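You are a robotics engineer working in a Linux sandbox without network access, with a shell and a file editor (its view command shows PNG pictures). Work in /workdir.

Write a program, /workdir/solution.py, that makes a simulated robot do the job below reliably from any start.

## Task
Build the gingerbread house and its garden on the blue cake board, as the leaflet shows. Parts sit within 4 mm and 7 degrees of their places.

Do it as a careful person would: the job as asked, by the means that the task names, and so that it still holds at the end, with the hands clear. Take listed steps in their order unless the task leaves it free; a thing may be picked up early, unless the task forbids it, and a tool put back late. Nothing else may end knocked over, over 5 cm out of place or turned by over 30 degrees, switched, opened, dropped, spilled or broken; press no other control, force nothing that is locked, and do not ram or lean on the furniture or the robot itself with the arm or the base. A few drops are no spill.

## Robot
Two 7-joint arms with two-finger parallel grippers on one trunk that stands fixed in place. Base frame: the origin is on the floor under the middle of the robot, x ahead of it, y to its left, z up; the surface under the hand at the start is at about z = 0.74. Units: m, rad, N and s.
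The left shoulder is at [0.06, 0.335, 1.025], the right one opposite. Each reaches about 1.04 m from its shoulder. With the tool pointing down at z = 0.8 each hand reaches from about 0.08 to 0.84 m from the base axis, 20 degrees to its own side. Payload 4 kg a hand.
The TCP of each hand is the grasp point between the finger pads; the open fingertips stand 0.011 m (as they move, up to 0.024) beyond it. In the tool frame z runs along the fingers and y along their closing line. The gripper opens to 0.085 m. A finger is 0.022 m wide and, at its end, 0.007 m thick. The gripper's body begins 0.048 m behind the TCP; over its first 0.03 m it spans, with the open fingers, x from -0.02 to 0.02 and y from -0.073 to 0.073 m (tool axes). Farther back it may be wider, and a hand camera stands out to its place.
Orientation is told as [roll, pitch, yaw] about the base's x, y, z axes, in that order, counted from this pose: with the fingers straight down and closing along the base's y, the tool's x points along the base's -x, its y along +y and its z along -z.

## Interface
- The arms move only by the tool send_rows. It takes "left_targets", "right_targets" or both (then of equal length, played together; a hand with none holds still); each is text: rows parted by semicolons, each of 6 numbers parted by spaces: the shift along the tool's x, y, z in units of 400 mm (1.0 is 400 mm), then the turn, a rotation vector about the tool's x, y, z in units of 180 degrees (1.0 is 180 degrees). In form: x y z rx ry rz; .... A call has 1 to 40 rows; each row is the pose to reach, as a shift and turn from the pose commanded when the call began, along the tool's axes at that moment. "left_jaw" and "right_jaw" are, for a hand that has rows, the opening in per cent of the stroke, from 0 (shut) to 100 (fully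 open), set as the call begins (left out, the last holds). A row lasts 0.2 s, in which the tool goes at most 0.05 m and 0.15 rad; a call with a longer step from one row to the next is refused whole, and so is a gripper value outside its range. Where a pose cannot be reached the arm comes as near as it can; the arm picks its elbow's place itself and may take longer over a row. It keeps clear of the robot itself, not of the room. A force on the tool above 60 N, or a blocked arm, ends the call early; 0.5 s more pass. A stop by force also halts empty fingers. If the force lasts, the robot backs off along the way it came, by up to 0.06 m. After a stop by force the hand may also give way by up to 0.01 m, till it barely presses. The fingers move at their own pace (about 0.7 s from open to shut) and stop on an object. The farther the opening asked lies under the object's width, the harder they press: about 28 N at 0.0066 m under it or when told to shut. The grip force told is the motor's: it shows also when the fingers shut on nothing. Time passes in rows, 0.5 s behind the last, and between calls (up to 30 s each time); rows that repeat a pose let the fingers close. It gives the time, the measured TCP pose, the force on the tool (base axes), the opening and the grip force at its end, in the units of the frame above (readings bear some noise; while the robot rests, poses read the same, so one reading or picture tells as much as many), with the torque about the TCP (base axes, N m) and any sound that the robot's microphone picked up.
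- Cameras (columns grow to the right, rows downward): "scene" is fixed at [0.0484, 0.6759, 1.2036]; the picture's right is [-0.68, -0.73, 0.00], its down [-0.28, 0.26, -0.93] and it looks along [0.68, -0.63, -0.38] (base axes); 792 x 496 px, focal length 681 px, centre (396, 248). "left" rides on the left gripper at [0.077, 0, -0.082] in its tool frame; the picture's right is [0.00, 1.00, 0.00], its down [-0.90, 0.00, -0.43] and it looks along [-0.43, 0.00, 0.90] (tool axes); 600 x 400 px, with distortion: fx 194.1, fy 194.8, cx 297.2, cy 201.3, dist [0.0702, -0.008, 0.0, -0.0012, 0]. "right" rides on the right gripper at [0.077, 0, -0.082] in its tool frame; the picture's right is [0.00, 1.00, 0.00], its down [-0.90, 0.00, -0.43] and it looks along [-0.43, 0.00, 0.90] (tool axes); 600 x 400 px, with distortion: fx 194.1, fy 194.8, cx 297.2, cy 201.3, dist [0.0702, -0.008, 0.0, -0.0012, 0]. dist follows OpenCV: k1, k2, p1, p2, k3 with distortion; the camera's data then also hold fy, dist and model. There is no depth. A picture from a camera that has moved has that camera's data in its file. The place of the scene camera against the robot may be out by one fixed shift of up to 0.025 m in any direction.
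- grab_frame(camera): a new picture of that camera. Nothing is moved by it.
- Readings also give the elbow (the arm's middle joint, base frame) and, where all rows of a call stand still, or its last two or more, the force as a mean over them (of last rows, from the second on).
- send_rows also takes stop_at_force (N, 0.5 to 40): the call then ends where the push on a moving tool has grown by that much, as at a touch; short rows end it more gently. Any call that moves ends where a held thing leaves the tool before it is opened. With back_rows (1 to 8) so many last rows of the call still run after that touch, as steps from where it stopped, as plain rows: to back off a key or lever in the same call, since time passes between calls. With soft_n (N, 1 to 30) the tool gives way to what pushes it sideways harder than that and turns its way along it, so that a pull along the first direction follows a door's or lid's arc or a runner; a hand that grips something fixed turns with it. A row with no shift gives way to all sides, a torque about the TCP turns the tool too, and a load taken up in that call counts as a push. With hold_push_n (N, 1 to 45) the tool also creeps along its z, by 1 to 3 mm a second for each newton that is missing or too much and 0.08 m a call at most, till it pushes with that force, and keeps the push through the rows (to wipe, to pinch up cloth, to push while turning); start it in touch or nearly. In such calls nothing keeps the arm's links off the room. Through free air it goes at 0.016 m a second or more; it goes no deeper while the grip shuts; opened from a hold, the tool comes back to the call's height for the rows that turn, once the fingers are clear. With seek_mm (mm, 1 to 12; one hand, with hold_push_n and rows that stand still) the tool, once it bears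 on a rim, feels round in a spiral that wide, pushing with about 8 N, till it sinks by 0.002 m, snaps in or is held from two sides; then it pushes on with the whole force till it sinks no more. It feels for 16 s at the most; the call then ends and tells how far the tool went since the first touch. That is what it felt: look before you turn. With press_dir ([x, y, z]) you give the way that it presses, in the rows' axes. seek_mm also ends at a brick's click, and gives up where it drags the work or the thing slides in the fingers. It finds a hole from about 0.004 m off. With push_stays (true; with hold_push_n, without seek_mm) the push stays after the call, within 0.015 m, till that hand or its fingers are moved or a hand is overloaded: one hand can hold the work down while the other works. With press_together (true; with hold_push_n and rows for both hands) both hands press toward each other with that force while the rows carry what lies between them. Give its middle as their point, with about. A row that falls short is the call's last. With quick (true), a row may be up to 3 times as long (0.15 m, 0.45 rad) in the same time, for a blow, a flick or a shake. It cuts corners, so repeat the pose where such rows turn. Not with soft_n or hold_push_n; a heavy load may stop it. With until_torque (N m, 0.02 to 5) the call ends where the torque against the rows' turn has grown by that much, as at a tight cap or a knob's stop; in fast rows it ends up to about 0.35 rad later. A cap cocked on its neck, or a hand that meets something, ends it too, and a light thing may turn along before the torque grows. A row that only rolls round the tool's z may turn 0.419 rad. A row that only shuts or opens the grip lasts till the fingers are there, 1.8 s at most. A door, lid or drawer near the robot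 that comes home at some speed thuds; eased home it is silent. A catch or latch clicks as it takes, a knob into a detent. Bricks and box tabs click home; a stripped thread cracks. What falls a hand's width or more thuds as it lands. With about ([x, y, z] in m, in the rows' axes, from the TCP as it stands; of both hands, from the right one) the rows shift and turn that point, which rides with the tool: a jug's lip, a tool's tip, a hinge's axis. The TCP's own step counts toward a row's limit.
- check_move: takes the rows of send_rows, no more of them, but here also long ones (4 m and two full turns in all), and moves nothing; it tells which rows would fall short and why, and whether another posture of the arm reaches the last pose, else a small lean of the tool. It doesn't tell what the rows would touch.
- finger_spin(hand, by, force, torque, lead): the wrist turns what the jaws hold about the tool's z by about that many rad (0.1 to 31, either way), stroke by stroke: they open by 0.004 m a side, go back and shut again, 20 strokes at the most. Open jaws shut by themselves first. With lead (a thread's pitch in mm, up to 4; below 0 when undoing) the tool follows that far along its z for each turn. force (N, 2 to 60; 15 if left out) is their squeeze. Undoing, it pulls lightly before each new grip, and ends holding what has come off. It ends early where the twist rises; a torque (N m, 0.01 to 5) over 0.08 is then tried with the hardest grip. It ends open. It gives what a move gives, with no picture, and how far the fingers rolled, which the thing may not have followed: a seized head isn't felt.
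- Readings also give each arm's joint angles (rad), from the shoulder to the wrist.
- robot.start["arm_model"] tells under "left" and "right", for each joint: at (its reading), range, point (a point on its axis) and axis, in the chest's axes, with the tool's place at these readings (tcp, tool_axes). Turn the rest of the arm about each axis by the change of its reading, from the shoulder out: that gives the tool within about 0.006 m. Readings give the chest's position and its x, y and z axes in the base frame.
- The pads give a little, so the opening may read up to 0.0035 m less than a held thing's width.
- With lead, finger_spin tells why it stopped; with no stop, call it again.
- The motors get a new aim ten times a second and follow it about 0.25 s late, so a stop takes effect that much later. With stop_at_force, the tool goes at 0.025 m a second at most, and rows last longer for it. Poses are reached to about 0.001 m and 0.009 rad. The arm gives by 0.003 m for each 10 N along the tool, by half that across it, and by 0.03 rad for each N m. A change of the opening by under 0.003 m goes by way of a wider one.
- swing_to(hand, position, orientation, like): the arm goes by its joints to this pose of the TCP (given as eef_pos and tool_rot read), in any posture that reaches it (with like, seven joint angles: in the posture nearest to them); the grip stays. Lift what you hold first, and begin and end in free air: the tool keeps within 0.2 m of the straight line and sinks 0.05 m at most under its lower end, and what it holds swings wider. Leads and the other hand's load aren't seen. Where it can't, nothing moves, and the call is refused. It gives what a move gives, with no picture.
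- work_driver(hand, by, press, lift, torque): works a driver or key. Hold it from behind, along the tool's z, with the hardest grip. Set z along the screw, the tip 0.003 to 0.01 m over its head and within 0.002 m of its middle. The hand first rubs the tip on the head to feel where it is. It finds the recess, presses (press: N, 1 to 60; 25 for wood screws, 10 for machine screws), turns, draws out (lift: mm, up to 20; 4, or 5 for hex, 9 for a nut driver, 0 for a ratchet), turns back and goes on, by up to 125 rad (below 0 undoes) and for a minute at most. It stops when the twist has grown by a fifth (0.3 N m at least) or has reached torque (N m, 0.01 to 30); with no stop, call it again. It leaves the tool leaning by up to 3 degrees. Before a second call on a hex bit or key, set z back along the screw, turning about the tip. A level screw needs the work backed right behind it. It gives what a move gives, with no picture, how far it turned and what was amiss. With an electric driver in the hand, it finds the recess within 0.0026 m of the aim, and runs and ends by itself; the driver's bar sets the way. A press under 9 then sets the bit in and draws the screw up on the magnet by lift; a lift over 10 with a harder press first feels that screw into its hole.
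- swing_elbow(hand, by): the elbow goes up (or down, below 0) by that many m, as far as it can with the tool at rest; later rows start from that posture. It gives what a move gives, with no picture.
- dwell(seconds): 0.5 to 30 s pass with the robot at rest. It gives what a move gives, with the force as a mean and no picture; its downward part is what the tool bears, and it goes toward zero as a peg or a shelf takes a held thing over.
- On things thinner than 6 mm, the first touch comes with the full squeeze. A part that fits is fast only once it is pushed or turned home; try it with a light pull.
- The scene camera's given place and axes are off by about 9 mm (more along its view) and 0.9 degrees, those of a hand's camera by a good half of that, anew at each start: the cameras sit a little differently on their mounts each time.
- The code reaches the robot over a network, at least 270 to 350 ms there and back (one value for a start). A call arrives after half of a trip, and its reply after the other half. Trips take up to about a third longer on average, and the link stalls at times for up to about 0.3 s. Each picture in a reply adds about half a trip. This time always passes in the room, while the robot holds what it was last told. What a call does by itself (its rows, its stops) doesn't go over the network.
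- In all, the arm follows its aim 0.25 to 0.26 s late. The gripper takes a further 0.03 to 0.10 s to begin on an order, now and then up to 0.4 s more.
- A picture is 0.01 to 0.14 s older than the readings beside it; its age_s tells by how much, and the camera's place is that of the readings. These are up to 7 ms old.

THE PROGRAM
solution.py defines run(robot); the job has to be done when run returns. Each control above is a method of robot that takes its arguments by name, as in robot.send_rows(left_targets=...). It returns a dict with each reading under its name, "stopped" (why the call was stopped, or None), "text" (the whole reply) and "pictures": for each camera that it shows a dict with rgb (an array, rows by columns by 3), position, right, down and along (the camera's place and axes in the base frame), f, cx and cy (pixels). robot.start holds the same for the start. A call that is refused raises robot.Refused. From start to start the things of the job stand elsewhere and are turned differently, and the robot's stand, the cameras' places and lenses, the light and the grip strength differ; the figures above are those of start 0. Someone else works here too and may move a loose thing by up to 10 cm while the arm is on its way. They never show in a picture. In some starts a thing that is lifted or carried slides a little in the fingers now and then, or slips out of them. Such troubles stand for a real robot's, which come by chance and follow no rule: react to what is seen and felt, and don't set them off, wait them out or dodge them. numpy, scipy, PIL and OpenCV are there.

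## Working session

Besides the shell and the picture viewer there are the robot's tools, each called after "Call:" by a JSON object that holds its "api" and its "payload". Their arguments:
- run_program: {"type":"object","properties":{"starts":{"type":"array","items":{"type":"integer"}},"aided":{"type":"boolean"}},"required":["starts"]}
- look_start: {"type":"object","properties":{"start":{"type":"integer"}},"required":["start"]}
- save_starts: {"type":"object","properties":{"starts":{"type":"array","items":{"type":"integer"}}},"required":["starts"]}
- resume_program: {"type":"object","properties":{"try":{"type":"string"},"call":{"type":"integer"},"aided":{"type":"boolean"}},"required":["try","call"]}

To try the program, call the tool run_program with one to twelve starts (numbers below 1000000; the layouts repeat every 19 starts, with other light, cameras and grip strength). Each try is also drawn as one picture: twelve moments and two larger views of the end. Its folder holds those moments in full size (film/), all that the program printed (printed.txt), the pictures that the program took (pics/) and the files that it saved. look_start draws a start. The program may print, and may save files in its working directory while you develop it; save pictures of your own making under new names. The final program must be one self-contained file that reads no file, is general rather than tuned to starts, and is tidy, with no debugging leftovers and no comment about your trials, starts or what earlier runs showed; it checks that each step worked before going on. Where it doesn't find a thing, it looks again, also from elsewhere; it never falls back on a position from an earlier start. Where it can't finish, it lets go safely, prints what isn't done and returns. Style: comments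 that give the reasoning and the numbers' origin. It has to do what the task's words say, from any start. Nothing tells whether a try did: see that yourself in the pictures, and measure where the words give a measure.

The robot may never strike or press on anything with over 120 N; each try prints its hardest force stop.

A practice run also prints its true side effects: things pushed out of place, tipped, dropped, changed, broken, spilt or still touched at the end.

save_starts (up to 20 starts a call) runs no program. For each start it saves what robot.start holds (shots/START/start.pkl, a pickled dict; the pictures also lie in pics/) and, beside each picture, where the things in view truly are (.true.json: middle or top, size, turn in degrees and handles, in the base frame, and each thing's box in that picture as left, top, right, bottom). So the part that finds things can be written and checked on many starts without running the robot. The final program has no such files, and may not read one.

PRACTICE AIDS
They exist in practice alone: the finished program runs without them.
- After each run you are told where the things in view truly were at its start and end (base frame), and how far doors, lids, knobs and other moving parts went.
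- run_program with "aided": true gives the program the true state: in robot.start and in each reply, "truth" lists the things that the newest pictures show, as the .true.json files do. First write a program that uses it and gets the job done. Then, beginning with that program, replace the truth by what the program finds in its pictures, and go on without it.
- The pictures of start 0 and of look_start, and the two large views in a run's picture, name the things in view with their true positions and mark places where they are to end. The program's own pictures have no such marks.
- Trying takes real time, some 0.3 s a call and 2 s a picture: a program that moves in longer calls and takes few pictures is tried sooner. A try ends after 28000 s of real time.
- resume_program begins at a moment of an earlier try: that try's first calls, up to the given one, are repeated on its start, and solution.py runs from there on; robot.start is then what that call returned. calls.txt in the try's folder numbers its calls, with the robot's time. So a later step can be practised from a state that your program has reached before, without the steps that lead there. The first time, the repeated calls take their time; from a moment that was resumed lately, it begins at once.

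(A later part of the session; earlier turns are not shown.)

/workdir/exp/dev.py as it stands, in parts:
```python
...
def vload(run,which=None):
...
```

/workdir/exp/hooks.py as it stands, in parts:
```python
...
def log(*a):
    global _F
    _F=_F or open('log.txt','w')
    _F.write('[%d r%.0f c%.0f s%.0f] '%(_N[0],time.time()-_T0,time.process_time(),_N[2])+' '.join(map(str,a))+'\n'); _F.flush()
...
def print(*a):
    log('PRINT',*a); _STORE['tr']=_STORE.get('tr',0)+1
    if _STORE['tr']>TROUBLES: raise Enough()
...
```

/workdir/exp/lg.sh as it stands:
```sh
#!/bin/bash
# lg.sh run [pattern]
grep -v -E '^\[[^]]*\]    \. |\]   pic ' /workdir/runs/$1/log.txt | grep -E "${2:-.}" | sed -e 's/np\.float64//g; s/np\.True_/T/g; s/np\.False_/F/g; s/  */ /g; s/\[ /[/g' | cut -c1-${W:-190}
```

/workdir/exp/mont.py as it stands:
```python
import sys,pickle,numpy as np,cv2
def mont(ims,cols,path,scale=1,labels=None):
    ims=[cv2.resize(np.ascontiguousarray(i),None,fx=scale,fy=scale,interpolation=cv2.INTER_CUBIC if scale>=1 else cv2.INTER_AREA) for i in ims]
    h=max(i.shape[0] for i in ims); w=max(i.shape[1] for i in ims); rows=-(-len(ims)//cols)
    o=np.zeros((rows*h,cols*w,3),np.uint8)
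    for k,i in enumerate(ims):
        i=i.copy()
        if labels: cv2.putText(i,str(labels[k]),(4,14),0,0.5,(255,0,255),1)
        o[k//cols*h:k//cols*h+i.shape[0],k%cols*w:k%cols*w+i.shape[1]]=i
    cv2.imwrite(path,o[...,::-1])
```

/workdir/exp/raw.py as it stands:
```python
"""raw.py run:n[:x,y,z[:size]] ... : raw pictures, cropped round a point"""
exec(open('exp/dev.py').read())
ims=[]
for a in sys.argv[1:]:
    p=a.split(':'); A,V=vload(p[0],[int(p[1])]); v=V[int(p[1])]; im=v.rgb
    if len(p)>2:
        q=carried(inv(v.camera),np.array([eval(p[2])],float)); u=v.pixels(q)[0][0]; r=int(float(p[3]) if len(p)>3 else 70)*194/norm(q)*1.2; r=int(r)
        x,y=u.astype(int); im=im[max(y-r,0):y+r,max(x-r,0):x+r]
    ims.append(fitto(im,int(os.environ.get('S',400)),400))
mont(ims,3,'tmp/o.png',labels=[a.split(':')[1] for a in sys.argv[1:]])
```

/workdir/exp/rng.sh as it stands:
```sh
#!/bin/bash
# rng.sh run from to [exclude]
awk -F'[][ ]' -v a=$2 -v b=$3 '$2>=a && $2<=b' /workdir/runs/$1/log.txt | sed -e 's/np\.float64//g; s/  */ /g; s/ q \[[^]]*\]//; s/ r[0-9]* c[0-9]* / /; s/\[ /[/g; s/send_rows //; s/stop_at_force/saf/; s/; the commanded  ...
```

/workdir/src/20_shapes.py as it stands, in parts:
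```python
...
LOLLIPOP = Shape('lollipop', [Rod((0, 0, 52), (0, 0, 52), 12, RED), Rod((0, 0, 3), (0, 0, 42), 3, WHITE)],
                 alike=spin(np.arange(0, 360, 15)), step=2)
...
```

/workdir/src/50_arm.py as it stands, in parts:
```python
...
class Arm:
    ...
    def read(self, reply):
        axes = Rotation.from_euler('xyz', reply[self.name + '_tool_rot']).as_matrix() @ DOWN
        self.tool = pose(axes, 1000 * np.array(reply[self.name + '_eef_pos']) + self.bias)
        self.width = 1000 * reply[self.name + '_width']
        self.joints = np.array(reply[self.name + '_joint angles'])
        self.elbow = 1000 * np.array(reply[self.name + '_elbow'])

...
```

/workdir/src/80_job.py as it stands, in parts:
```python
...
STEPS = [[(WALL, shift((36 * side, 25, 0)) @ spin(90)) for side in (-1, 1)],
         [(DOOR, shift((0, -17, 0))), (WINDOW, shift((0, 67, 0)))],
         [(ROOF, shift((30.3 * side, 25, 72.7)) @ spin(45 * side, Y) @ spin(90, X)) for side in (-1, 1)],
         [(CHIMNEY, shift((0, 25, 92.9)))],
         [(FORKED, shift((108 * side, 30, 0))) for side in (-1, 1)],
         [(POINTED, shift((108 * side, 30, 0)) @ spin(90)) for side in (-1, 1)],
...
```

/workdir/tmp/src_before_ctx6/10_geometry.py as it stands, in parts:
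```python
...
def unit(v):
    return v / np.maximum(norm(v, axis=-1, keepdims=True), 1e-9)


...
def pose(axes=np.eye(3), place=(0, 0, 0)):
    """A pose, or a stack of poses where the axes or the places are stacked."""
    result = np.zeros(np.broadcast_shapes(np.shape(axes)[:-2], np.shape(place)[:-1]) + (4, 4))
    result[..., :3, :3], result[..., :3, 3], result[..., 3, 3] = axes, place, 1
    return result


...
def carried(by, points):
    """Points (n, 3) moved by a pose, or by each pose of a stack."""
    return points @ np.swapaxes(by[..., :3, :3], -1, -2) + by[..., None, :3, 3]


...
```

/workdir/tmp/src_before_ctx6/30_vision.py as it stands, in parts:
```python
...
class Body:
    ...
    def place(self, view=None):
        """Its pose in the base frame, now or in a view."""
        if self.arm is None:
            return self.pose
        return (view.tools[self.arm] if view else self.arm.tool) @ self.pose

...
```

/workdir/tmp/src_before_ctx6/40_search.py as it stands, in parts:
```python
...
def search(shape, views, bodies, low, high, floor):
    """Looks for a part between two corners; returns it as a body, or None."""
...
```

View /workdir/tmp/o.png

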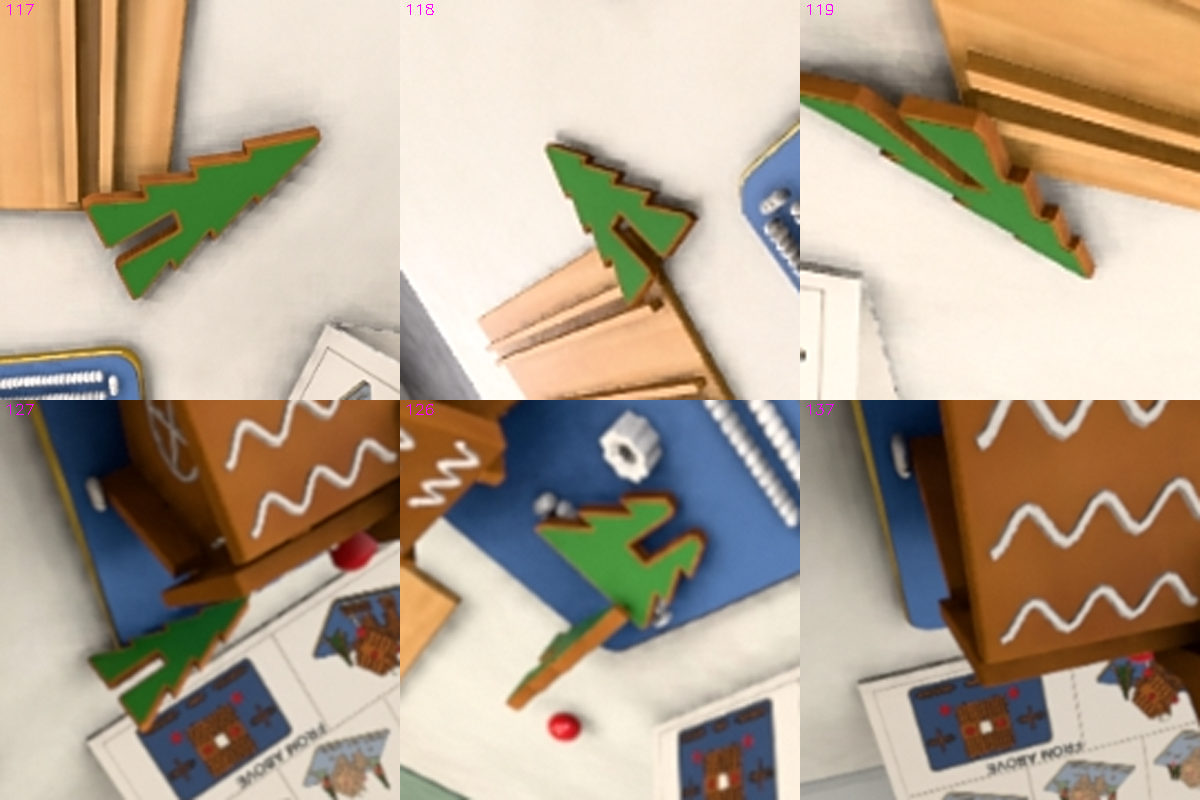

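```bash
cd /workdir; W=175 bash exp/rng.sh 014_start32 670 1160 '\] \. |follow|measure (wall|door|wind|roof|fork|point|fence|gate|chim)|\] pic' | head -90
```

```text
[695 s1097] RELEASE pointed tree half 0.17 [0.3 0.5 -0.3 0.1 -0. 1.1]
[699 s1103] put SITS pointed tree half 0.30 [0.3 0.8 0.5 0.4 -0.5 2. ] (10.5s)
[699 s1103] choose lollipop 7.0 right (10.3s)
[710 s1135] measure lollipop False [125] moved [-0. -0. -0. 0. -0. -0.] blur 5.86 fit 120 0.12 credit 0.70 892 (0.8s)
[713 s1139] measure lollipop False [125, 126] moved [-0. -0. -0. 0. -0. -0.] blur 5.86 fit 234 0.37 credit 0.72 1743 (1.2s)
[718 s1147] measure lollipop False [125, 126, 127] moved [-0. -0. -0. 0. -0. -0.] blur 5.86 fit 358 0.19 credit 0.75 2823 (1.7s)
[718 s1147] PRINT Trouble: the lollipop is not seen where it should be.
[718 s1147] RECOUNT [389. -317. 753.]
[743 s1184] measure lollipop True [128, 129, 130] moved [0.4 0.7 0. 0.8 -0.2 0.1] blur 0.87 fit 334 0.76 credit 0.82 739 (0.6s)
[743 s1184] measure lollipop True [128, 129, 130] moved [-1.3 4.2 -0.3 3.9 1.7 0. ] blur 1.58 fit 356 0.38 credit 0.60 808 (1.7s)
[743 s1184] recount done (5.3s)
[743 s1184] choose lollipop 7.1 right (9.0s)
[748 s1206] measure lollipop False [131] moved [0. 0. 0. -0. 0. -0.] blur 5.86 fit 120 0.20 credit 0.75 604 (0.8s)
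[751 s1212] measure lollipop False [131, 132] moved [0. 0. 0. -0. 0. -0.] blur 5.86 fit 238 0.29 credit 0.75 1373 (1.2s)
[754 s1217] measure lollipop False [131, 132, 133] moved [0. 0. 0. -0. 0. -0.] blur 5.86 fit 352 0.25 credit 0.76 2498 (1.7s)
[754 s1217] PRINT Trouble: the lollipop is not seen where it should be.
[754 s1217] RECOUNT [388. -316. 751.]
[770 s1241] measure lollipop True [135, 134] moved [-0.3 -0.1 -0.1 -0.5 0.1 -0. ] blur 1.00 fit 234 0.82 credit 0.90 475 (0.3s)
[770 s1241] measure lollipop True [136, 134, 135] moved [-1. -1. 0.2 -1. 1.1 0. ] blur 1.54 fit 361 0.58 credit 0.57 801 (1.4s)
[770 s1241] recount done (3.9s)
[770 s1241] choose lollipop 7.5 right (9.8s)
[773 s1260] measure lollipop False [137] moved [0. 0. -0. -0. -0. 0.] blur 5.86 fit 117 0.23 credit 0.73 556 (0.8s)
[776 s1265] measure lollipop False [137, 138] moved [0. 0. -0. -0. -0. 0.] blur 5.86 fit 237 0.09 credit 0.73 1345 (1.2s)
[776 s1265] audit [138] [('forked tree half', 0.14, 103)]
[780 s1271] measure lollipop False [137, 138, 139] moved [0. 0. -0. -0. -0. 0.] blur 5.86 fit 358 0.16 credit 0.72 1999 (1.7s)
[780 s1271] PRINT Trouble: the lollipop is not seen where it should be.
[780 s1271] RECOUNT [388. -316. 752.]
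[799 s1296] measure lollipop True [140, 142, 141] moved [0.2 0.1 0.3 -0. 0.1 0. ] blur 0.94 fit 346 0.75 credit 0.89 697 (0.6s)
[799 s1296] measure lollipop True [140, 141, 142] moved [-1.1 2. -0.4 2.3 1.1 0.1] blur 1.61 fit 363 0.58 credit 0.63 726 (1.6s)
[799 s1296] recount done (4.9s)
[799 s1296] choose lollipop 8.2 right (10.5s)
[802 s1316] measure lollipop False [143] moved [0. 0. 0. 0. 0. -0.] blur 5.86 fit 120 0.23 credit 0.77 595 (0.7s)
[807 s1323] measure lollipop True [143, 144] moved [3.1 -0. 0.3 -0.6 -3.1 -0.1] blur 2.60 fit 240 0.36 credit 0.74 1200 (1.2s)
[810 s1328] measure lollipop True [143, 144, 145] moved [2.9 0.1 0.4 -0.2 -3.1 -0. ] blur 2.43 fit 366 0.41 credit 0.75 1905 (1.8s)
[810 s1328] choose lollipop 7.7 right (9.9s)
[810 s1328] TAKE right lollipop w23.9 at [-3. -18. 62.] z [0.13 0.87 -0.48] y [1. -0. 0.2] lean 26 wider ((0.0),) [388. -316. 751.]
[818 s1349] measure lollipop True [147] moved [-0.1 -0.2 -0.1 0.1 -0. -0. ] blur 2.75 fit 110 0.62 credit 0.67 578 (0.6s)
[823 s1358] take got 23.2 (2.3s)
[824 s1360] PUT right lollipop [80. -35. 0.]
[837 s1380] measure lollipop True [148, 149] moved [-1.7 -2.4 1.4 -3. 1.6 -0.2] blur 1.00 fit 155 0.15 credit 0.81 1072 (1.1s)
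[844 s1391] measure lollipop True [148, 149, 150] moved [-1.3 -2.1 1.6 -2.3 1. 0.3] blur 1.02 fit 283 0.55 credit 0.76 1505 (1.8s)
[847 s1396] measure lollipop True [148, 149, 150, 151] moved [-2. -2.7 1.8 -2.9 1.9 0.2] blur 0.86 fit 378 0.59 credit 0.74 2002 (1.5s)
[855 s1410] measure lollipop True [152, 153] moved [0.3 -0.5 0.3 -0.2 0.1 -0.8] blur 5.14 fit 139 0.83 credit 0.95 1189 (0.6s)
[860 s1418] measure lollipop True [152, 153, 154] moved [0.3 5.1 0.5 5.8 0.2 -0.2] blur 3.61 fit 223 0.76 credit 0.95 1505 (0.5s)
[868 s1430] measure lollipop True [152, 153, 154, 155] moved [-2.7 3. 0. 4. 3.1 0.5] blur 1.51 fit 286 0.66 credit 0.89 1824 (0.6s)
[869 s1432] RELEASE lollipop 0.68 [-1. 2.6 1.4 4. 3.1 0.2]
[874 s1437] audit [156, 157] [('lollipop', -0.76, 1046)]
[874 s1437] PRINT Trouble: the lollipop is no longer where it was.
[874 s1437] RECOUNT [651. 52. 786.]
[908 s1482] measure lollipop True [158, 160, 159] moved [1.7 -2.1 -28.1 0.7 0.6 0. ] blur 2.21 fit 230 0.86 credit 0.83 624 (1.1s)
[908 s1482] recount done (8.8s)
[909 s1482] measure lollipop True [161] moved [-0.1 -0.2 -0.4 0.1 -0. 0. ] blur 4.75 fit 76 0.84 credit 0.79 133 (0.3s)
[913 s1496] measure lollipop True [161, 162] moved [1. 0.2 -1.2 -0.2 0.6 0. ] blur 4.30 fit 152 0.86 credit 0.92 764 (0.3s)
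[916 s1500] measure lollipop True [161, 162, 163] moved [0.9 0.2 -1.1 -0.1 0.6 0. ] blur 4.26 fit 230 0.86 credit 0.90 1808 (0.6s)
[916 s1500] choose lollipop 4.6 left (1.1s)
[916 s1500] TAKE left lollipop w23.9 at [-1. 0. 69.] z [0.07 0. -1. ] y [-0.6 -0.8 -0. ] lean 4 wider ((0.0),) [652. 53. 757.]
[927 s1516] measure lollipop True [165] moved [-0.8 -0.3 0.6 0.1 -0.3 -0.1] blur 4.37 fit 76 1.00 credit 0.97 734 (0.1s)
[934 s1527] take got 23.2 (1.4s)
[935 s1530] PUT left lollipop [80. -35. 0.]
[943 s1540] measure lollipop True [166, 167] moved [-23.3 19.6 9.4 23.7 26.6 1.3] blur 3.53 fit 124 0.48 credit 0.79 283 (0.9s)
[946 s1544] measure lollipop True [166, 167, 168] moved [-22.1 19.1 10.5 23.6 26.2 1.1] blur 1.49 fit 207 0.47 credit 0.72 303 (1.1s)
[956 s1558] measure lollipop True [166, 167, 168, 169] moved [-22.5 19.5 10. 23.2 26.6 0.8] blur 0.73 fit 269 0.08 credit 0.43 362 (1.6s)
[956 s1558] PRINT Trouble: the lollipop has turned so far in the fingers that the hand must come anew.
[957 s1563] choose lollipop 5.9 right (4.0s)
[981 s1598] measure lollipop False [170, 171] moved [0. 0. 0. -0. -0. 0.] blur 9.15 fit 169 0.37 credit 0.79 1509 (1.4s)
[984 s1603] measure lollipop False [170, 171, 172] moved [0. 0. 0. -0. -0. 0.] blur 9.15 fit 248 0.39 credit 0.50 1806 (1.5s)
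[985 s1603] CHECK right hand would fall short: row 4, 5, 6 (row 4: the arm would meet the other arm; short by 0.014 m and 0.087 rad; no clear posture reaches the last pose fro
[985 s1603] ROOM [[15.0, 30.0, 30.0, 30.0, 30.0, 30.0], [30.0, 30.0, 30.0, 30.0, 30.0, 30.0], [85.0, 88.0, 91.0, 96.0, 103.0, 112.0]] elbow off [(16.0), (5.0)] [1.14 0.98 0.01
[986 s1603] CHECK right hand would fall short: row 4, 5, 6 (row 4: the arm would meet the other arm; short by 0.014 m and 0.087 rad; no clear posture reaches the last pose fro
[986 s1603] ROOM [[15.0, 30.0, 30.0, 30.0, 30.0, 30.0], [30.0, 30.0, 30.0, 30.0, 30.0, 30.0], [85.0, 88.0, 91.0, 96.0, 103.0, 112.0]] elbow off [(16.0), (5.0)] [1.14 0.98 0.01
[987 s1603] CHECK right hand would fall short: row 4, 5, 6 (row 4: the arm would meet the other arm; short by 0.014 m and 0.087 rad; no clear posture reaches the last pose fro
[987 s1603] ROOM [[15.0, 30.0, 30.0, 30.0, 30.0, 30.0], [30.0, 30.0, 30.0, 30.0, 30.0, 30.0], [85.0, 88.0, 91.0, 96.0, 103.0, 112.0]] elbow off [(16.0), (5.0)] [1.14 0.98 0.01
[990 s1611] measure lollipop False [170, 171, 172, 173] moved [0. 0. 0. -0. -0. 0.] blur 9.15 fit 341 0.31 credit 0.44 2066 (2.2s)
[990 s1611] PRINT Trouble: the lollipop is not seen where it should be.
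[991 s1615] RECOUNT [435. 244. 816.]
[1004 s1631] CHECK right hand would fall short: row 11 (row 11: the arm would meet the other arm; short by 0.002 m and 0.052 rad; no clear posture reaches the last pose from h
[1004 s1631] ROOM [[30.0, 30.0, 30.0, 30.0, 30.0, 30.0, 30.0, 30.0, 30.0, 30.0, 30.0], [30.0, 30.0, 30.0, 30.0, 30.0, 30.0, 30.0, 30.0, 30.0, 30.0, 30.0], [147.0, 141.0, 136.0
[1010 s1638] recount done (4.6s)
[1010 s1638] choose lollipop 5.9 right (2.6s)
[1029 s1672] measure lollipop False [177, 178] moved [0. 0. 0. -0. -0. 0.] blur 9.15 fit 128 0.34 credit 0.74 1188 (1.0s)
[1034 s1678] measure lollipop False [177, 178, 179] moved [0. 0. 0. -0. -0. 0.] blur 9.15 fit 212 0.28 credit 0.68 1270 (1.2s)
[1039 s1685] measure lollipop False [177, 178, 179, 180] moved [0. 0. 0. -0. -0. 0.] blur 9.15 fit 294 0.24 credit 0.57 1612 (1.3s)
[1039 s1685] PRINT Trouble: the lollipop is not seen where it should be.
[1040 s1688] RECOUNT [446. -319. 824.]
[1067 s1723] measure lollipop True [181, 182] moved [-0.6 -0. -0.1 0.1 0.1 -0.1] blur 0.95 fit 239 0.84 credit 0.79 444 (0.2s)
[1067 s1723] recount done (2.4s)
[1067 s1723] choose lollipop 6.3 right (2.7s)
[1085 s1755] measure lollipop True [184, 185] moved [-0.5 0.1 0.9 0.1 0. -0.3] blur 3.50 fit 202 0.13 credit 0.74 1218 (1.3s)
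[1088 s1759] measure lollipop True [184, 185, 186] moved [-1.9 0.6 1. 0.5 1.5 -0.4] blur 3.06 fit 277 0.34 credit 0.49 1326 (1.5s)
[1091 s1763] measure lollipop False [184, 185, 186, 187] moved [0. 0. 0. -0. -0. 0.] blur 9.15 fit 245 0.05 credit 0.13 1549 (2.1s)
```

```bash
cd /workdir; export OMP_NUM_THREADS=1 OPENBLAS_NUM_THREADS=1; S=300 python exp/raw.py 014_start32:{125,126,127}:389,-317,753:50 014_start32:{152,153,154,155,156,157,162,163,165}:651,52,786:50; python - <<'EOF'
from PIL import Image
im=Image.open('/workdir/tmp/o.png'); print(im.size)
EOF
```

```text
(900, 1200)
```

View /workdir/tmp/o.png

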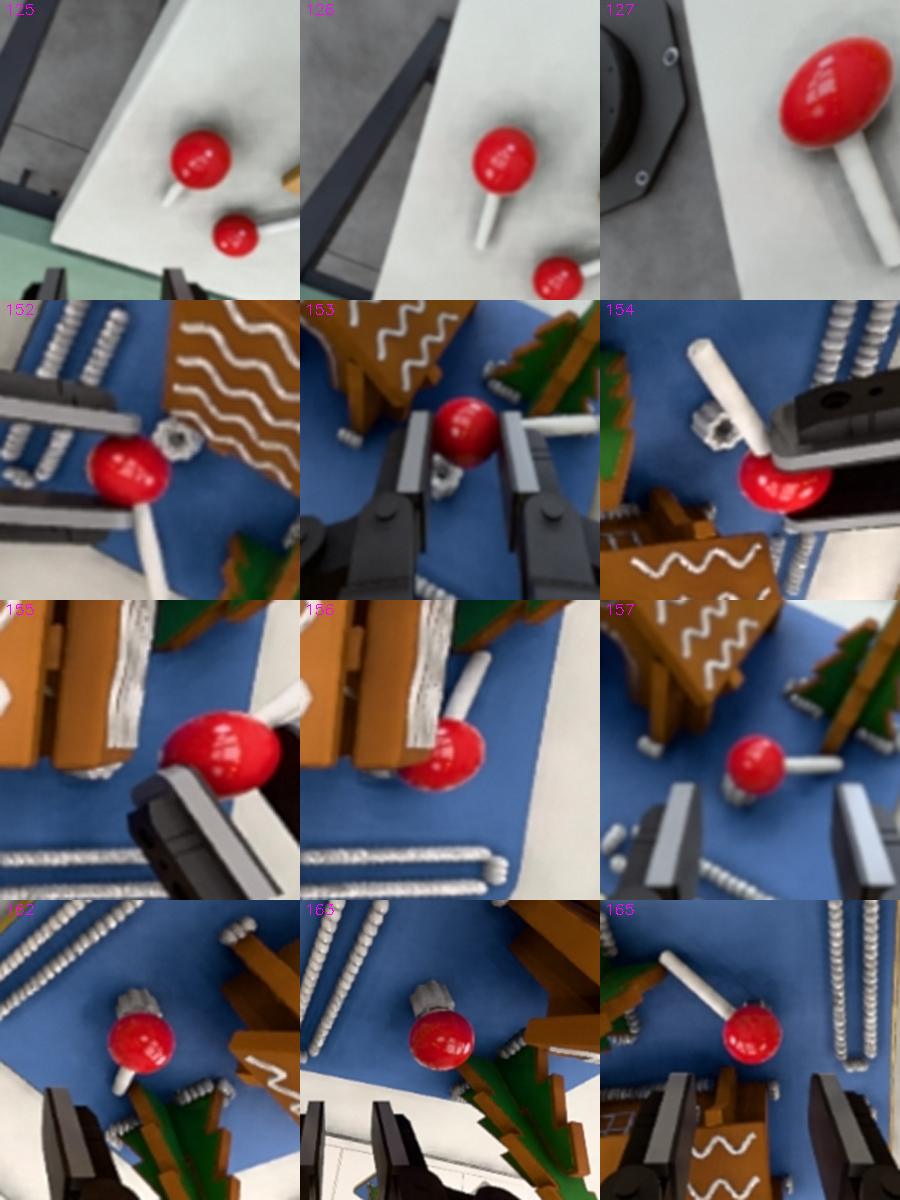

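```bash
cd /workdir; for s in 23 25 20; do echo "== $s"; W=165 bash exp/lg.sh 014_start$s '(TAKE|PUT|RELEASE|SITS|PRINT).*lolli' | sed -e 's/ r[0-9]* c[0-9]* / /'; done;  W=175 bash exp/rng.sh 014_start23 775 817 'measure (wall|door|wind|roof|fork|point|fence|gate|chim)|follow|right [0-9]'
```

```text
== 23
[750 s1157] TAKE right lollipop w23.9 at [2. -18. 63.] z [-0.12 0.86 -0.5 ] y [-1. -0.1 -0. ] lean 20 wider ((0.0),) [510. -547. 749.]
[769 s1188] PUT right lollipop [80. -35. 0.]
[792 s1220] RELEASE lollipop 0.65 [-0.5 6.4 -0.8 6. 1.4 -0.2]
[817 s1253] PRINT Trouble: the lollipop does not sit.
[844 s1310] TAKE left lollipop w23.9 at [-19. -4. 60.] z [0.91 0.17 -0.38] y [-0.2 1. -0.1] lean 15 wider ((0.0),) [379. -136. 749.]
[862 s1333] PUT left lollipop [-80. -35. 0.]
[904 s1394] RELEASE lollipop 0.30 [1.5 1.3 0.4 0.6 -1.1 -0.2]
[926 s1423] PRINT Trouble: the lollipop does not sit.
[961 s1478] TAKE right lollipop w24.0 at [-2. -5. 68.] z [0.12 0.26 -0.96] y [0.1 1. 0.3] lean 22 wider ((0.0),) [495. 62. 784.]
[975 s1499] PUT right lollipop [-80. -35. 0.]
[995 s1527] RELEASE lollipop 0.55 [-5.3 -1.1 0.3 -1.8 6. 1.1]
[1000 s1532] put SITS lollipop 0.59 [-5.5 -2. 0.8 -1.7 7.2 1. ] (6.8s)
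[1217 s1868] TAKE left lollipop w23.9 at [-3. -0. 69.] z [0.19 0. -0.98] y [-1. 0. -0.2] lean 8 wider ((0.0),) [533. -97. 784.]
[1233 s1892] PUT left lollipop [80. -35. 0.]
[1254 s1920] RELEASE lollipop 0.14 [-0.6 1. -0.4 1.3 0.6 0.3]
[1259 s1926] put SITS lollipop 0.50 [-1.5 0.3 -0.4 -1.3 0.8 0.5] (6.5s)
== 25
[704 s1099] TAKE right lollipop w23.9 at [15. -13. 59.] z [-0.72 0.62 -0.31] y [0.6 0.8 0. ] lean 11 wider ((0.0),) [471. -41. 750.]
[719 s1119] PUT right lollipop [80. -35. 0.]
[760 s1181] RELEASE lollipop 0.18 [-0.9 0.3 -0.6 0.1 1. -0.4]
[779 s1209] PRINT Trouble: the lollipop does not sit.
[824 s1282] TAKE left lollipop w23.9 at [-1. -4. 62.] z [0.08 0.33 -0.94] y [0.4 -0.9 -0.3] lean 15 wider ((0.0),) [643. 65. 785.]
[839 s1304] PUT left lollipop [80. -35. 0.]
[881 s1372] RELEASE lollipop 0.43 [-2.2 2. 1.4 1.5 2.2 -0.2]
[906 s1406] PRINT Trouble: the lollipop does not sit.
[950 s1466] TAKE left lollipop w23.9 at [-1. -4. 62.] z [0.08 0.33 -0.94] y [0.4 -0.9 -0.3] lean 23 wider ((0.0),) [640. 65. 785.]
[963 s1485] PUT left lollipop [80. -35. 0.]
[1006 s1555] PRINT Trouble: the lollipop did not go home.
[1007 s1556] PUT left lollipop [80. -35. 0.]
[1037 s1601] RELEASE lollipop 0.30 [0.9 1.3 -0.9 1.6 -0.6 -0.1]
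[1056 s1627] put SITS lollipop 0.33 [-0.2 0.9 -0.8 0.1 0. -0. ] (8.3s)
[1056 s1627] TAKE left lollipop w23.9 at [-0. 21. 58.] z [0.01 -0.97 -0.26] y [-1. 0. -0.2] lean 16 wider ((0.0),) [663. -82. 753.]
[1071 s1650] PUT left lollipop [-80. -35. 0.]
[1096 s1690] RELEASE lollipop 0.40 [0.2 0.5 -0.9 0.8 -1.3 0.5]
[1101 s1695] put SITS lollipop 0.41 [0.4 0.1 -1.4 0.1 -0.9 0.6] (7.8s)
== 20
[674 s1098] TAKE left lollipop w23.9 at [18. 2. 63.] z [-0.86 -0.09 -0.5 ] y [-0. 1. -0.1] lean 33 wider ((0.0),) [588. -259. 761.]
[703 s1135] PUT left lollipop [80. -35. 0.]
[747 s1204] RELEASE lollipop 0.34 [0.7 -0.2 0.9 0.6 -1.2 -0. ]
[766 s1235] put SITS lollipop 0.10 [0.3 0.4 0. 0. -0.4 -0.4] (14.8s)
[766 s1235] TAKE right lollipop w23.9 at [-12. 17. 58.] z [0.55 -0.78 -0.3 ] y [-0.8 -0.4 -0.4] lean 12 wider ((0.0),) [560. -315. 757.]
[781 s1272] PUT right lollipop [-80. -35. 0.]
[807 s1318] PRINT Trouble: the lollipop did not go home.
[808 s1319] PUT right lollipop [-80. -35. 0.]
[834 s1362] RELEASE lollipop 0.55 [1.8 -0. -1.3 0.4 -0.4 0.3]
[853 s1388] put SITS lollipop 0.28 [0.1 -0.8 -0.6 -0. -0.2 0.2] (14.5s)
[777 s1198] pic 129 right
[779 s1202] . left 8 [443.1 349.3 942.1] F [0.1, -0.2, 0.0] w 0.0204 
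[781 s1204] . left 5 [433.2 183.4 917.3] F [0.7, -0.5, -0.1] w 0.0204 
[783 s1206] . left 7 [449.6 -48.9 879.4] F [-0.3, -0.2, 0.0] w 0.0204 
[784 s1206] pic 130 left
[784 s1206] measure lollipop True [129, 130] moved [-0.7 -0. -0.2 0.2 -0. 1.2] blur 0.65 fit 175 0.63 credit 0.61 547 (0.8s)
[790 s1217] pic 131 left
[791 s1217] pic 132 right
[791 s1217] measure lollipop True [131, 132] moved [-0.5 5.3 -1.1 5.8 1.2 -0.4] blur 0.78 fit 125 0.66 credit 1.08 239 (0.7s)
[792 s1220] RELEASE lollipop 0.65 [-0.5 6.4 -0.8 6. 1.4 -0.2]
[796 s1225] pic 133 left
[797 s1225] pic 134 right
[797 s1225] measure lollipop True [133, 134] moved [1.3 -0.1 1. 2.3 -0.3 -0.1] blur 0.95 fit 195 0.84 credit 1.02 470 (0.3s)
[799 s1231] . left 6 [433.1 134.4 905. ] F [-1.4, -0.2, -0.6] w 0.0204 
[801 s1233] . left 5 [440.9 297. 933.6] F [-0.5, -0.2, 0.1] w 0.0204 
[803 s1236] . left 9 [399.1 601.1 982.3] F [-0.5, -0.3, -0.5] w 0.0204 
[814 s1248] pic 135 right
[814 s1248] measure lollipop True [133, 134, 135] moved [0.1 0.1 0.4 0.3 0.1 -0.5] blur 0.72 fit 283 0.77 credit 0.95 1219 (0.7s)
[817 s1253] pic 136 right
[817 s1253] measure lollipop True [133, 134, 135, 136] moved [0.2 0.9 0.3 2.1 0.6 -0.6] blur 0.65 fit 373 0.66 credit 0.93 2197 (0.6s)
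[817 s1253] PRINT Trouble: the lollipop does not sit.
[817 s1253] RECOUNT [533. -95. 784.]
```

```bash
cd /workdir; export OMP_NUM_THREADS=1 OPENBLAS_NUM_THREADS=1; for a in "23 785 796" "23 896 908" "25 752 764" "25 873 885" "25 1030 1040" "25 1090 1099" "20 738 750"; do set -- $a; echo "== $a"; W=150 bash exp/rng.sh 014_start$1 $2 $3 'follow|measure'; done
```

```text
== 23 785 796
[785 s1210] . right 1 [532.6 -114.7 855.4] F [0.2, -0.2, -0.1] w 0.0237 
[786 s1211] . right 1 [533.9 -114.4 856.2] F [0.1, 0.6, -0.3] w 0.0237 
[787 s1213] . right 7 {'saf': 7} [533.9 -114.7 830.8] F [0.3, -0.1, -0.2] w 0.0237 
[788 s1215] . right 6 {'saf': 7} [533.9 -114.8 818.8] F [-0.9, -0.5, 0.2] w 0.0237 
[789 s1217] . right 5 {'saf': 4} [534.1 -114.7 814.8] F [-0.2, -0.5, 2.7] w 0.0237 
[790 s1217] pic 131 left
[791 s1217] pic 132 right
[792 s1220] . right 1 [533.7 -114.9 814.9] F [-0.3, 0.3, 0.4] w 0.0237 
[792 s1220] RELEASE lollipop 0.65 [-0.5 6.4 -0.8 6. 1.4 -0.2]
[793 s1221] . right 1 {'right_jaw': 31.76} [533.7 -114.8 814.8] F [-1.5, 0.4, -0.4] w 0.0273 
[794 s1223] . right 1 {'right_jaw': 42.35} [533.7 -114.8 814.9] F [0.5, -0.8, 0.4] w 0.0363 
[795 s1225] . right 8 [536.5 -153.9 838.1] F [-0.9, -0.5, 0.9] w 0.0363 
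[796 s1225] pic 133 left
== 23 896 908
[896 s1384] . left 5 {'saf': 4} [491.1 77.9 812.8] F [1.0, -0.3, 1.5] w 0.0235 row 5 (left hand): the force on the tool changed by as much as was aske
[897 s1384] pic 144 right
[898 s1384] pic 145 left
[900 s1389] . right 6 [423.6 -30.1 881.1] F [-0.6, -0.4, 0.1] w 0.0363 
[902 s1392] . right 8 [463. -29.7 887.2] F [-0.5, 0.0, -0.2] w 0.0363 
[903 s1392] pic 146 right
[904 s1394] . left 1 [491. 77.9 813.6] F [-0.3, -0.1, 0.3] w 0.0235 
[904 s1394] RELEASE lollipop 0.30 [1.5 1.3 0.4 0.6 -1.1 -0.2]
[905 s1395] . left 1 {'left_jaw': 31.53} [491.1 77.9 813.7] F [0.3, -0.3, 0.0] w 0.0274 
[906 s1396] . left 1 {'left_jaw': 42.35} [491.1 77.9 813.7] F [-0.1, -0.1, 0.1] w 0.036 
[907 s1398] . left 8 [477.5 116.6 831.9] F [0.4, -0.2, 0.5] w 0.036 
[908 s1398] pic 147 right
== 25 752 764
[752 s1168] pic 127 left
[754 s1172] . left 9 [659.1 157.5 937.1] F [0.0, 0.0, 0.4] w 0.0204 
[756 s1175] . left 9 [639.7 100.1 937.5] F [0.6, -0.9, -0.1] w 0.0204 
[758 s1178] . left 10 [621. 50.1 937.1] F [0.8, 0.5, 0.1] w 0.0204 
[759 s1178] pic 128 left
[760 s1181] . right 1 [648.3 42. 811.4] F [-0.1, 0.5, 1.1] w 0.0238 
[760 s1181] RELEASE lollipop 0.18 [-0.9 0.3 -0.6 0.1 1. -0.4]
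[761 s1182] . right 1 {'right_jaw': 31.88} [648.3 42.1 811.2] F [-0.8, 0.0, 0.3] w 0.0272 
[762 s1183] . right 1 {'right_jaw': 42.35} [648.4 42. 811.5] F [0.0, 0.1, -0.7] w 0.0364 
[763 s1186] . right 8 [661.5 1.5 825.9] F [-0.6, 0.2, 0.0] w 0.0364 
[764 s1186] pic 129 left
== 25 873 885
[873 s1359] . right 11 [391. -187.4 948.6] F [-0.2, 0.8, -0.4] w 0.0364 
[875 s1363] . right 10 [404.5 -134.5 941.4] F [0.0, 0.0, 0.0] w 0.0364 
[877 s1366] . right 11 [419.5 -72.7 933.5] F [-0.7, 0.0, 0.2] w 0.0364 
[879 s1369] . right 11 [428.6 -34.9 847.4] F [-0.9, 0.3, 0.8] w 0.0364 
[880 s1369] pic 146 right
[881 s1372] . left 1 [639.5 59.2 816.6] F [0.3, 0.9, -0.6] w 0.0225 
[881 s1372] RELEASE lollipop 0.43 [-2.2 2. 1.4 1.5 2.2 -0.2]
[882 s1373] . left 1 {'left_jaw': 30.35} [638.8 58.5 816.6] F [0.4, 0.5, -0.9] w 0.026 
[883 s1374] . left 1 {'left_jaw': 42.35} [638.7 58.6 816.6] F [-0.2, 0.3, 0.5] w 0.0361 
[884 s1377] . left 8 [627.3 49.5 858.2] F [0.5, 0.4, -0.5] w 0.0361 
[885 s1377] pic 147 right
== 25 1030 1040
[1030 s1591] . left 1 [639.8 56.7 858. ] F [-0.4, 0.8, 0.4] w 0.0224 
[1031 s1592] . left 1 [639.9 56.8 857.7] F [0.1, 0.8, -0.4] w 0.0224 
[1032 s1594] . left 7 {'saf': 7} [640.3 56.2 832.4] F [0.1, 0.7, -0.1] w 0.0224 
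[1033 s1596] . left 6 {'saf': 7} [640.4 56.5 820.1] F [-0.1, -0.1, 0.0] w 0.0224 
[1034 s1598] . left 5 {'saf': 4} [640.7 56.5 816.2] F [-0.2, -0.3, 1.0] w 0.0224 
[1035 s1598] pic 169 right
[1036 s1598] pic 170 left
[1037 s1601] . left 1 [640.6 56.4 816.2] F [-0.6, 0.8, -0.2] w 0.0224 
[1037 s1601] RELEASE lollipop 0.30 [0.9 1.3 -0.9 1.6 -0.6 -0.1]
[1038 s1602] . left 1 {'left_jaw': 30.24} [640.2 56.3 816.7] F [-0.1, -0.6, -0.2] w 0.026 
[1039 s1604] . left 1 {'left_jaw': 42.35} [640.2 56.4 816.6] F [0.5, 0.1, -0.3] w 0.036 
[1040 s1606] . left 8 [629.6 41.3 858. ] F [1.0, 0.9, 0.7] w 0.036 
== 25 1090 1099
[1090 s1681] . left 1 [464.3 60.3 850.4] F [-0.6, -0.2, 0.2] w 0.0231 
[1091 s1684] . left 7 {'saf': 7} [464.5 60. 825.1] F [0.3, -1.5, 0.7] w 0.0231 
[1092 s1686] . left 6 {'saf': 7} [464.8 60.8 812.3] F [-0.5, 0.0, -0.1] w 0.0231 
[1093 s1688] . left 5 {'saf': 4} [465.1 60.1 809.4] F [0.3, 0.1, 3.7] w 0.0231 
[1094 s1688] pic 180 right
[1095 s1688] pic 181 left
[1096 s1690] . left 1 [465.2 60.2 809.5] F [-0.1, 0.2, 1.5] w 0.0231 
[1096 s1690] RELEASE lollipop 0.40 [0.2 0.5 -0.9 0.8 -1.3 0.5]
[1097 s1692] . left 1 {'left_jaw': 31.06} [465.2 60.3 809.4] F [0.1, -0.8, 0.3] w 0.0268 
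[1098 s1693] . left 1 {'left_jaw': 42.35} [465.2 60.2 809.5] F [-0.1, -1.3, -0.7] w 0.0362 
[1099 s1695] . left 8 [427.2 37.3 823.2] F [0.5, -0.8, 0.0] w 0.0362 
== 20 738 750
[739 s1194] . right 6 [693.3 100.3 848.8] F [-0.2, -0.4, 0.5] w 0.0353 
[741 s1197] . right 7 [725. 129.6 834.7] F [-0.2, -0.2, -0.4] w 0.0353 
[742 s1197] pic 126 right
[744 s1201] . right 2 [736.8 129.7 817.1] F [-0.4, 0.7, -0.6] w 0.0353 
[746 s1202] pic 127 right
[747 s1204] . left 1 [647.7 208.6 815. ] F [0.5, -0.9, 0.2] w 0.0236 
[747 s1204] RELEASE lollipop 0.34 [0.7 -0.2 0.9 0.6 -1.2 -0. ]
[748 s1206] . left 1 {'left_jaw': 31.65} [647.8 208.6 815.1] F [-0.1, 0.2, 0.0] w 0.0267 
[749 s1207] . left 1 {'left_jaw': 42.35} [647.7 208.6 815.1] F [-0.5, -0.1, -0.4] w 0.0359 
[750 s1210] . left 8 [653.9 247.8 838.6] F [0.4, 0.3, -0.5] w 0.0359 
```

```bash
cd /workdir; export OMP_NUM_THREADS=1 OPENBLAS_NUM_THREADS=1; cat > exp/l3.py <<'EOF'
exec(open('exp/dev.py').read())
import re
for run in sorted(glob.glob('runs/01[134]_start*')):
    run=run[5:]
    if not os.path.exists(f'runs/{run}/log.txt'): continue
    L=open(f'runs/{run}/log.txt').read().split('\n')
    for i,l in enumerate(L):
        if 'RELEASE lolli' in l:
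            before=[int(re.search(r'pic (\d+)',x)[1]) for x in L[:i] if ' pic ' in x][-1]
            end=next((k for k in range(i,len(L)) if 'SITS' in L[k] or 'PRINT' in L[k]),None)
            if end is None: continue
            after=[int(re.search(r'pic (\d+)',x)[1]) for x in L[end:] if ' pic ' in x][:1]
            if not after: continue
            A,V=vload(run,[before,before+1,after[0]]); 
            v=V[before]; held=[b for b in v.bodies if b.arm][0]; T=v.tools[held.arm]; board=V[before+1].bodies[0].pose
            B=V[after[0]].bodies; ball0=carried(held.place(v),LOLLIPOP.keys)[1]
            ring=min([carried(board@p,LOLLIPOP.keys)[1] for s,p in STEPS[6]],key=lambda p:norm(p-ball0))
            b=min([b for b in B if b.shape is LOLLIPOP],key=lambda b:norm(carried(b.place(),LOLLIPOP.keys)[1]-ring)); ball1=carried(b.place(),LOLLIPOP.keys)[1]
            ring1=min([carried(B[0].pose@p,LOLLIPOP.keys)[1] for s,p in STEPS[6]],key=lambda p:norm(p-ball0))
            y=unit(T[:3,1]*(1,1,0)); x=np.cross(y,Z); x*=np.sign(x@T[:3,2]); F=np.c_[x,y,Z]
            print(run,l.split(']')[0][:5],'lean %2.0f'%np.degrees(np.arccos(-T[2,2])),'y tilt %3.0f'%np.degrees(np.arcsin(T[2,1])),'ball in tool',carried(held.pose,LOLLIPOP.keys)[1].round(1),'before',((ball0-ring)@F).round(1),'after',((ball1-ring1)@F).round(1),'SITS' if 'SITS' in L[end] else 'FAIL')
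EOF
python exp/l3.py
```

```text
011_start0 [859  lean 64 y tilt   6 ball in tool [ 1.9  0.3 20. ] before [1.2 0.8 0.2] after [0.2 0.5 0.2] SITS
011_start0 [958  lean 73 y tilt   5 ball in tool [ 0.3 -0.6 19.9] before [-0.5 -0.9  0.5] after [ 0.5 -0.3  0.9] SITS
011_start1 [992  lean 68 y tilt   8 ball in tool [ 1.2 -0.3 21.5] before [ 0.2  0.3 -0.1] after [-4.8  3.2 -0.6] FAIL
011_start1 [1083 lean  9 y tilt  -8 ball in tool [-0.3  0.3 12.2] before [ 0.7  0.4 -0.9] after [ 2.9 -4.2 -1.1] FAIL
011_start1 [1174 lean 10 y tilt  -7 ball in tool [ 1.   0.5 19. ] before [-0.8  0.5 -0.7] after [-0.4  0.1  1.2] SITS
011_start1 [1235 lean 80 y tilt -17 ball in tool [ 0.5 -0.6 20.6] before [ 0.1 -0.1 -1. ] after [ 0.3  0.6 -0.7] FAIL
011_start3 [829  lean 61 y tilt  53 ball in tool [ 1.3  0.5 20.9] before [-0.4  0.1  0.5] after [ 0.2 -0.  -0. ] SITS
011_start3 [904  lean 72 y tilt  41 ball in tool [-1.2  0.3 21. ] before [-0.6 -0.6 -0.2] after [-1.7 -5.5  0.3] FAIL
011_start3 [971  lean  4 y tilt   2 ball in tool [-1.3  0.7 11.9] before [ 0.5 -0.4  1. ] after [-0.1 -1.2 -0.3] SITS
011_start5 [809  lean 59 y tilt -11 ball in tool [-2.1 -0.9 22.3] before [0.8 0.  0.3] after [ 1.   1.2 -0.8] SITS
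011_start5 [862  lean 58 y tilt  -0 ball in tool [ 0.4 -0.5 21. ] before [ 1.2 -0.4  0.3] after [-5.5  1.2 -0.8] FAIL
011_start5 [960  lean  1 y tilt  -1 ball in tool [-0.4 -1.2 17.9] before [ 0.1 -0.6 -0.5] after [-1.7  5.7 -0.2] FAIL
011_start5 [1039 lean 29 y tilt  25 ball in tool [ 1.9 -0.3 10.9] before [-0.9 -0.7  0.1] after [1.8 0.8 0.4] SITS
013_start1 [184  lean 64 y tilt  37 ball in tool [ 0.1  0.  19. ] before [-0.   0.4  0.7] after [-0.1 -0.5  0.9] SITS
013_start5 [173  lean 67 y tilt  24 ball in tool [ 1.2  0.8 22.9] before [0.7 0.1 0. ] after [-0.4 -0.1 -1.1] SITS
014_start20 [747  lean 59 y tilt  -6 ball in tool [ 1.5 -0.5 21.5] before [ 0.2 -1.   0.2] after [0.1 0.4 0. ] SITS
014_start20 [834  lean 71 y tilt -22 ball in tool [-0.7 -0.8 20.9] before [-0.5 -0.6 -0.6] after [ 0.7  0.4 -0.6] SITS
014_start23 [792  lean 60 y tilt   1 ball in tool [ 0.   0.8 22.2] before [ 1.1 -0.7  0.2] after [-2.4 -2.2 -0.4] FAIL
014_start23 [904  lean 67 y tilt  -5 ball in tool [-0.3  0.5 20.7] before [0.3 0.6 0.2] after [-3.  -2.2  0.9] FAIL
014_start23 [995  lean 17 y tilt  16 ball in tool [-0.8  0.2 16.7] before [-0.3  0.2  0.2] after [ 1.1 -0.3  0.4] SITS
014_start23 [1254 lean  9 y tilt  -9 ball in tool [ 0.4  0.3 16. ] before [ 0.1 -0.1 -0.4] after [ 1.4  0.9 -0.4] SITS
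014_start25 [760  lean 70 y tilt   2 ball in tool [ 0.7 -0.  21.7] before [ 0.  -0.1 -0.7] after [ 5.5  2.5 -0.7] FAIL
014_start25 [881  lean 19 y tilt -16 ball in tool [ 0.2  0.1 10.2] before [ 0.2 -0.3  0.4] after [-3.5 -2.5 -0.9] FAIL
014_start25 [1037 lean 24 y tilt -23 ball in tool [-1.   0.3 11.8] before [ 0.8  0.1 -0.9] after [ 0.2 -0.8 -0.8] SITS
014_start25 [1096 lean 72 y tilt -12 ball in tool [ 2.2  0.2 20.3] before [0.3 1.6 0.1] after [ 0.   0.4 -1.4] SITS
014_start32 [869  lean 63 y tilt  11 ball in tool [ 1.8  0.5 23. ] before [-0.6  2.3  0.6] after [-0.9  1.9  1.2] FAIL
```

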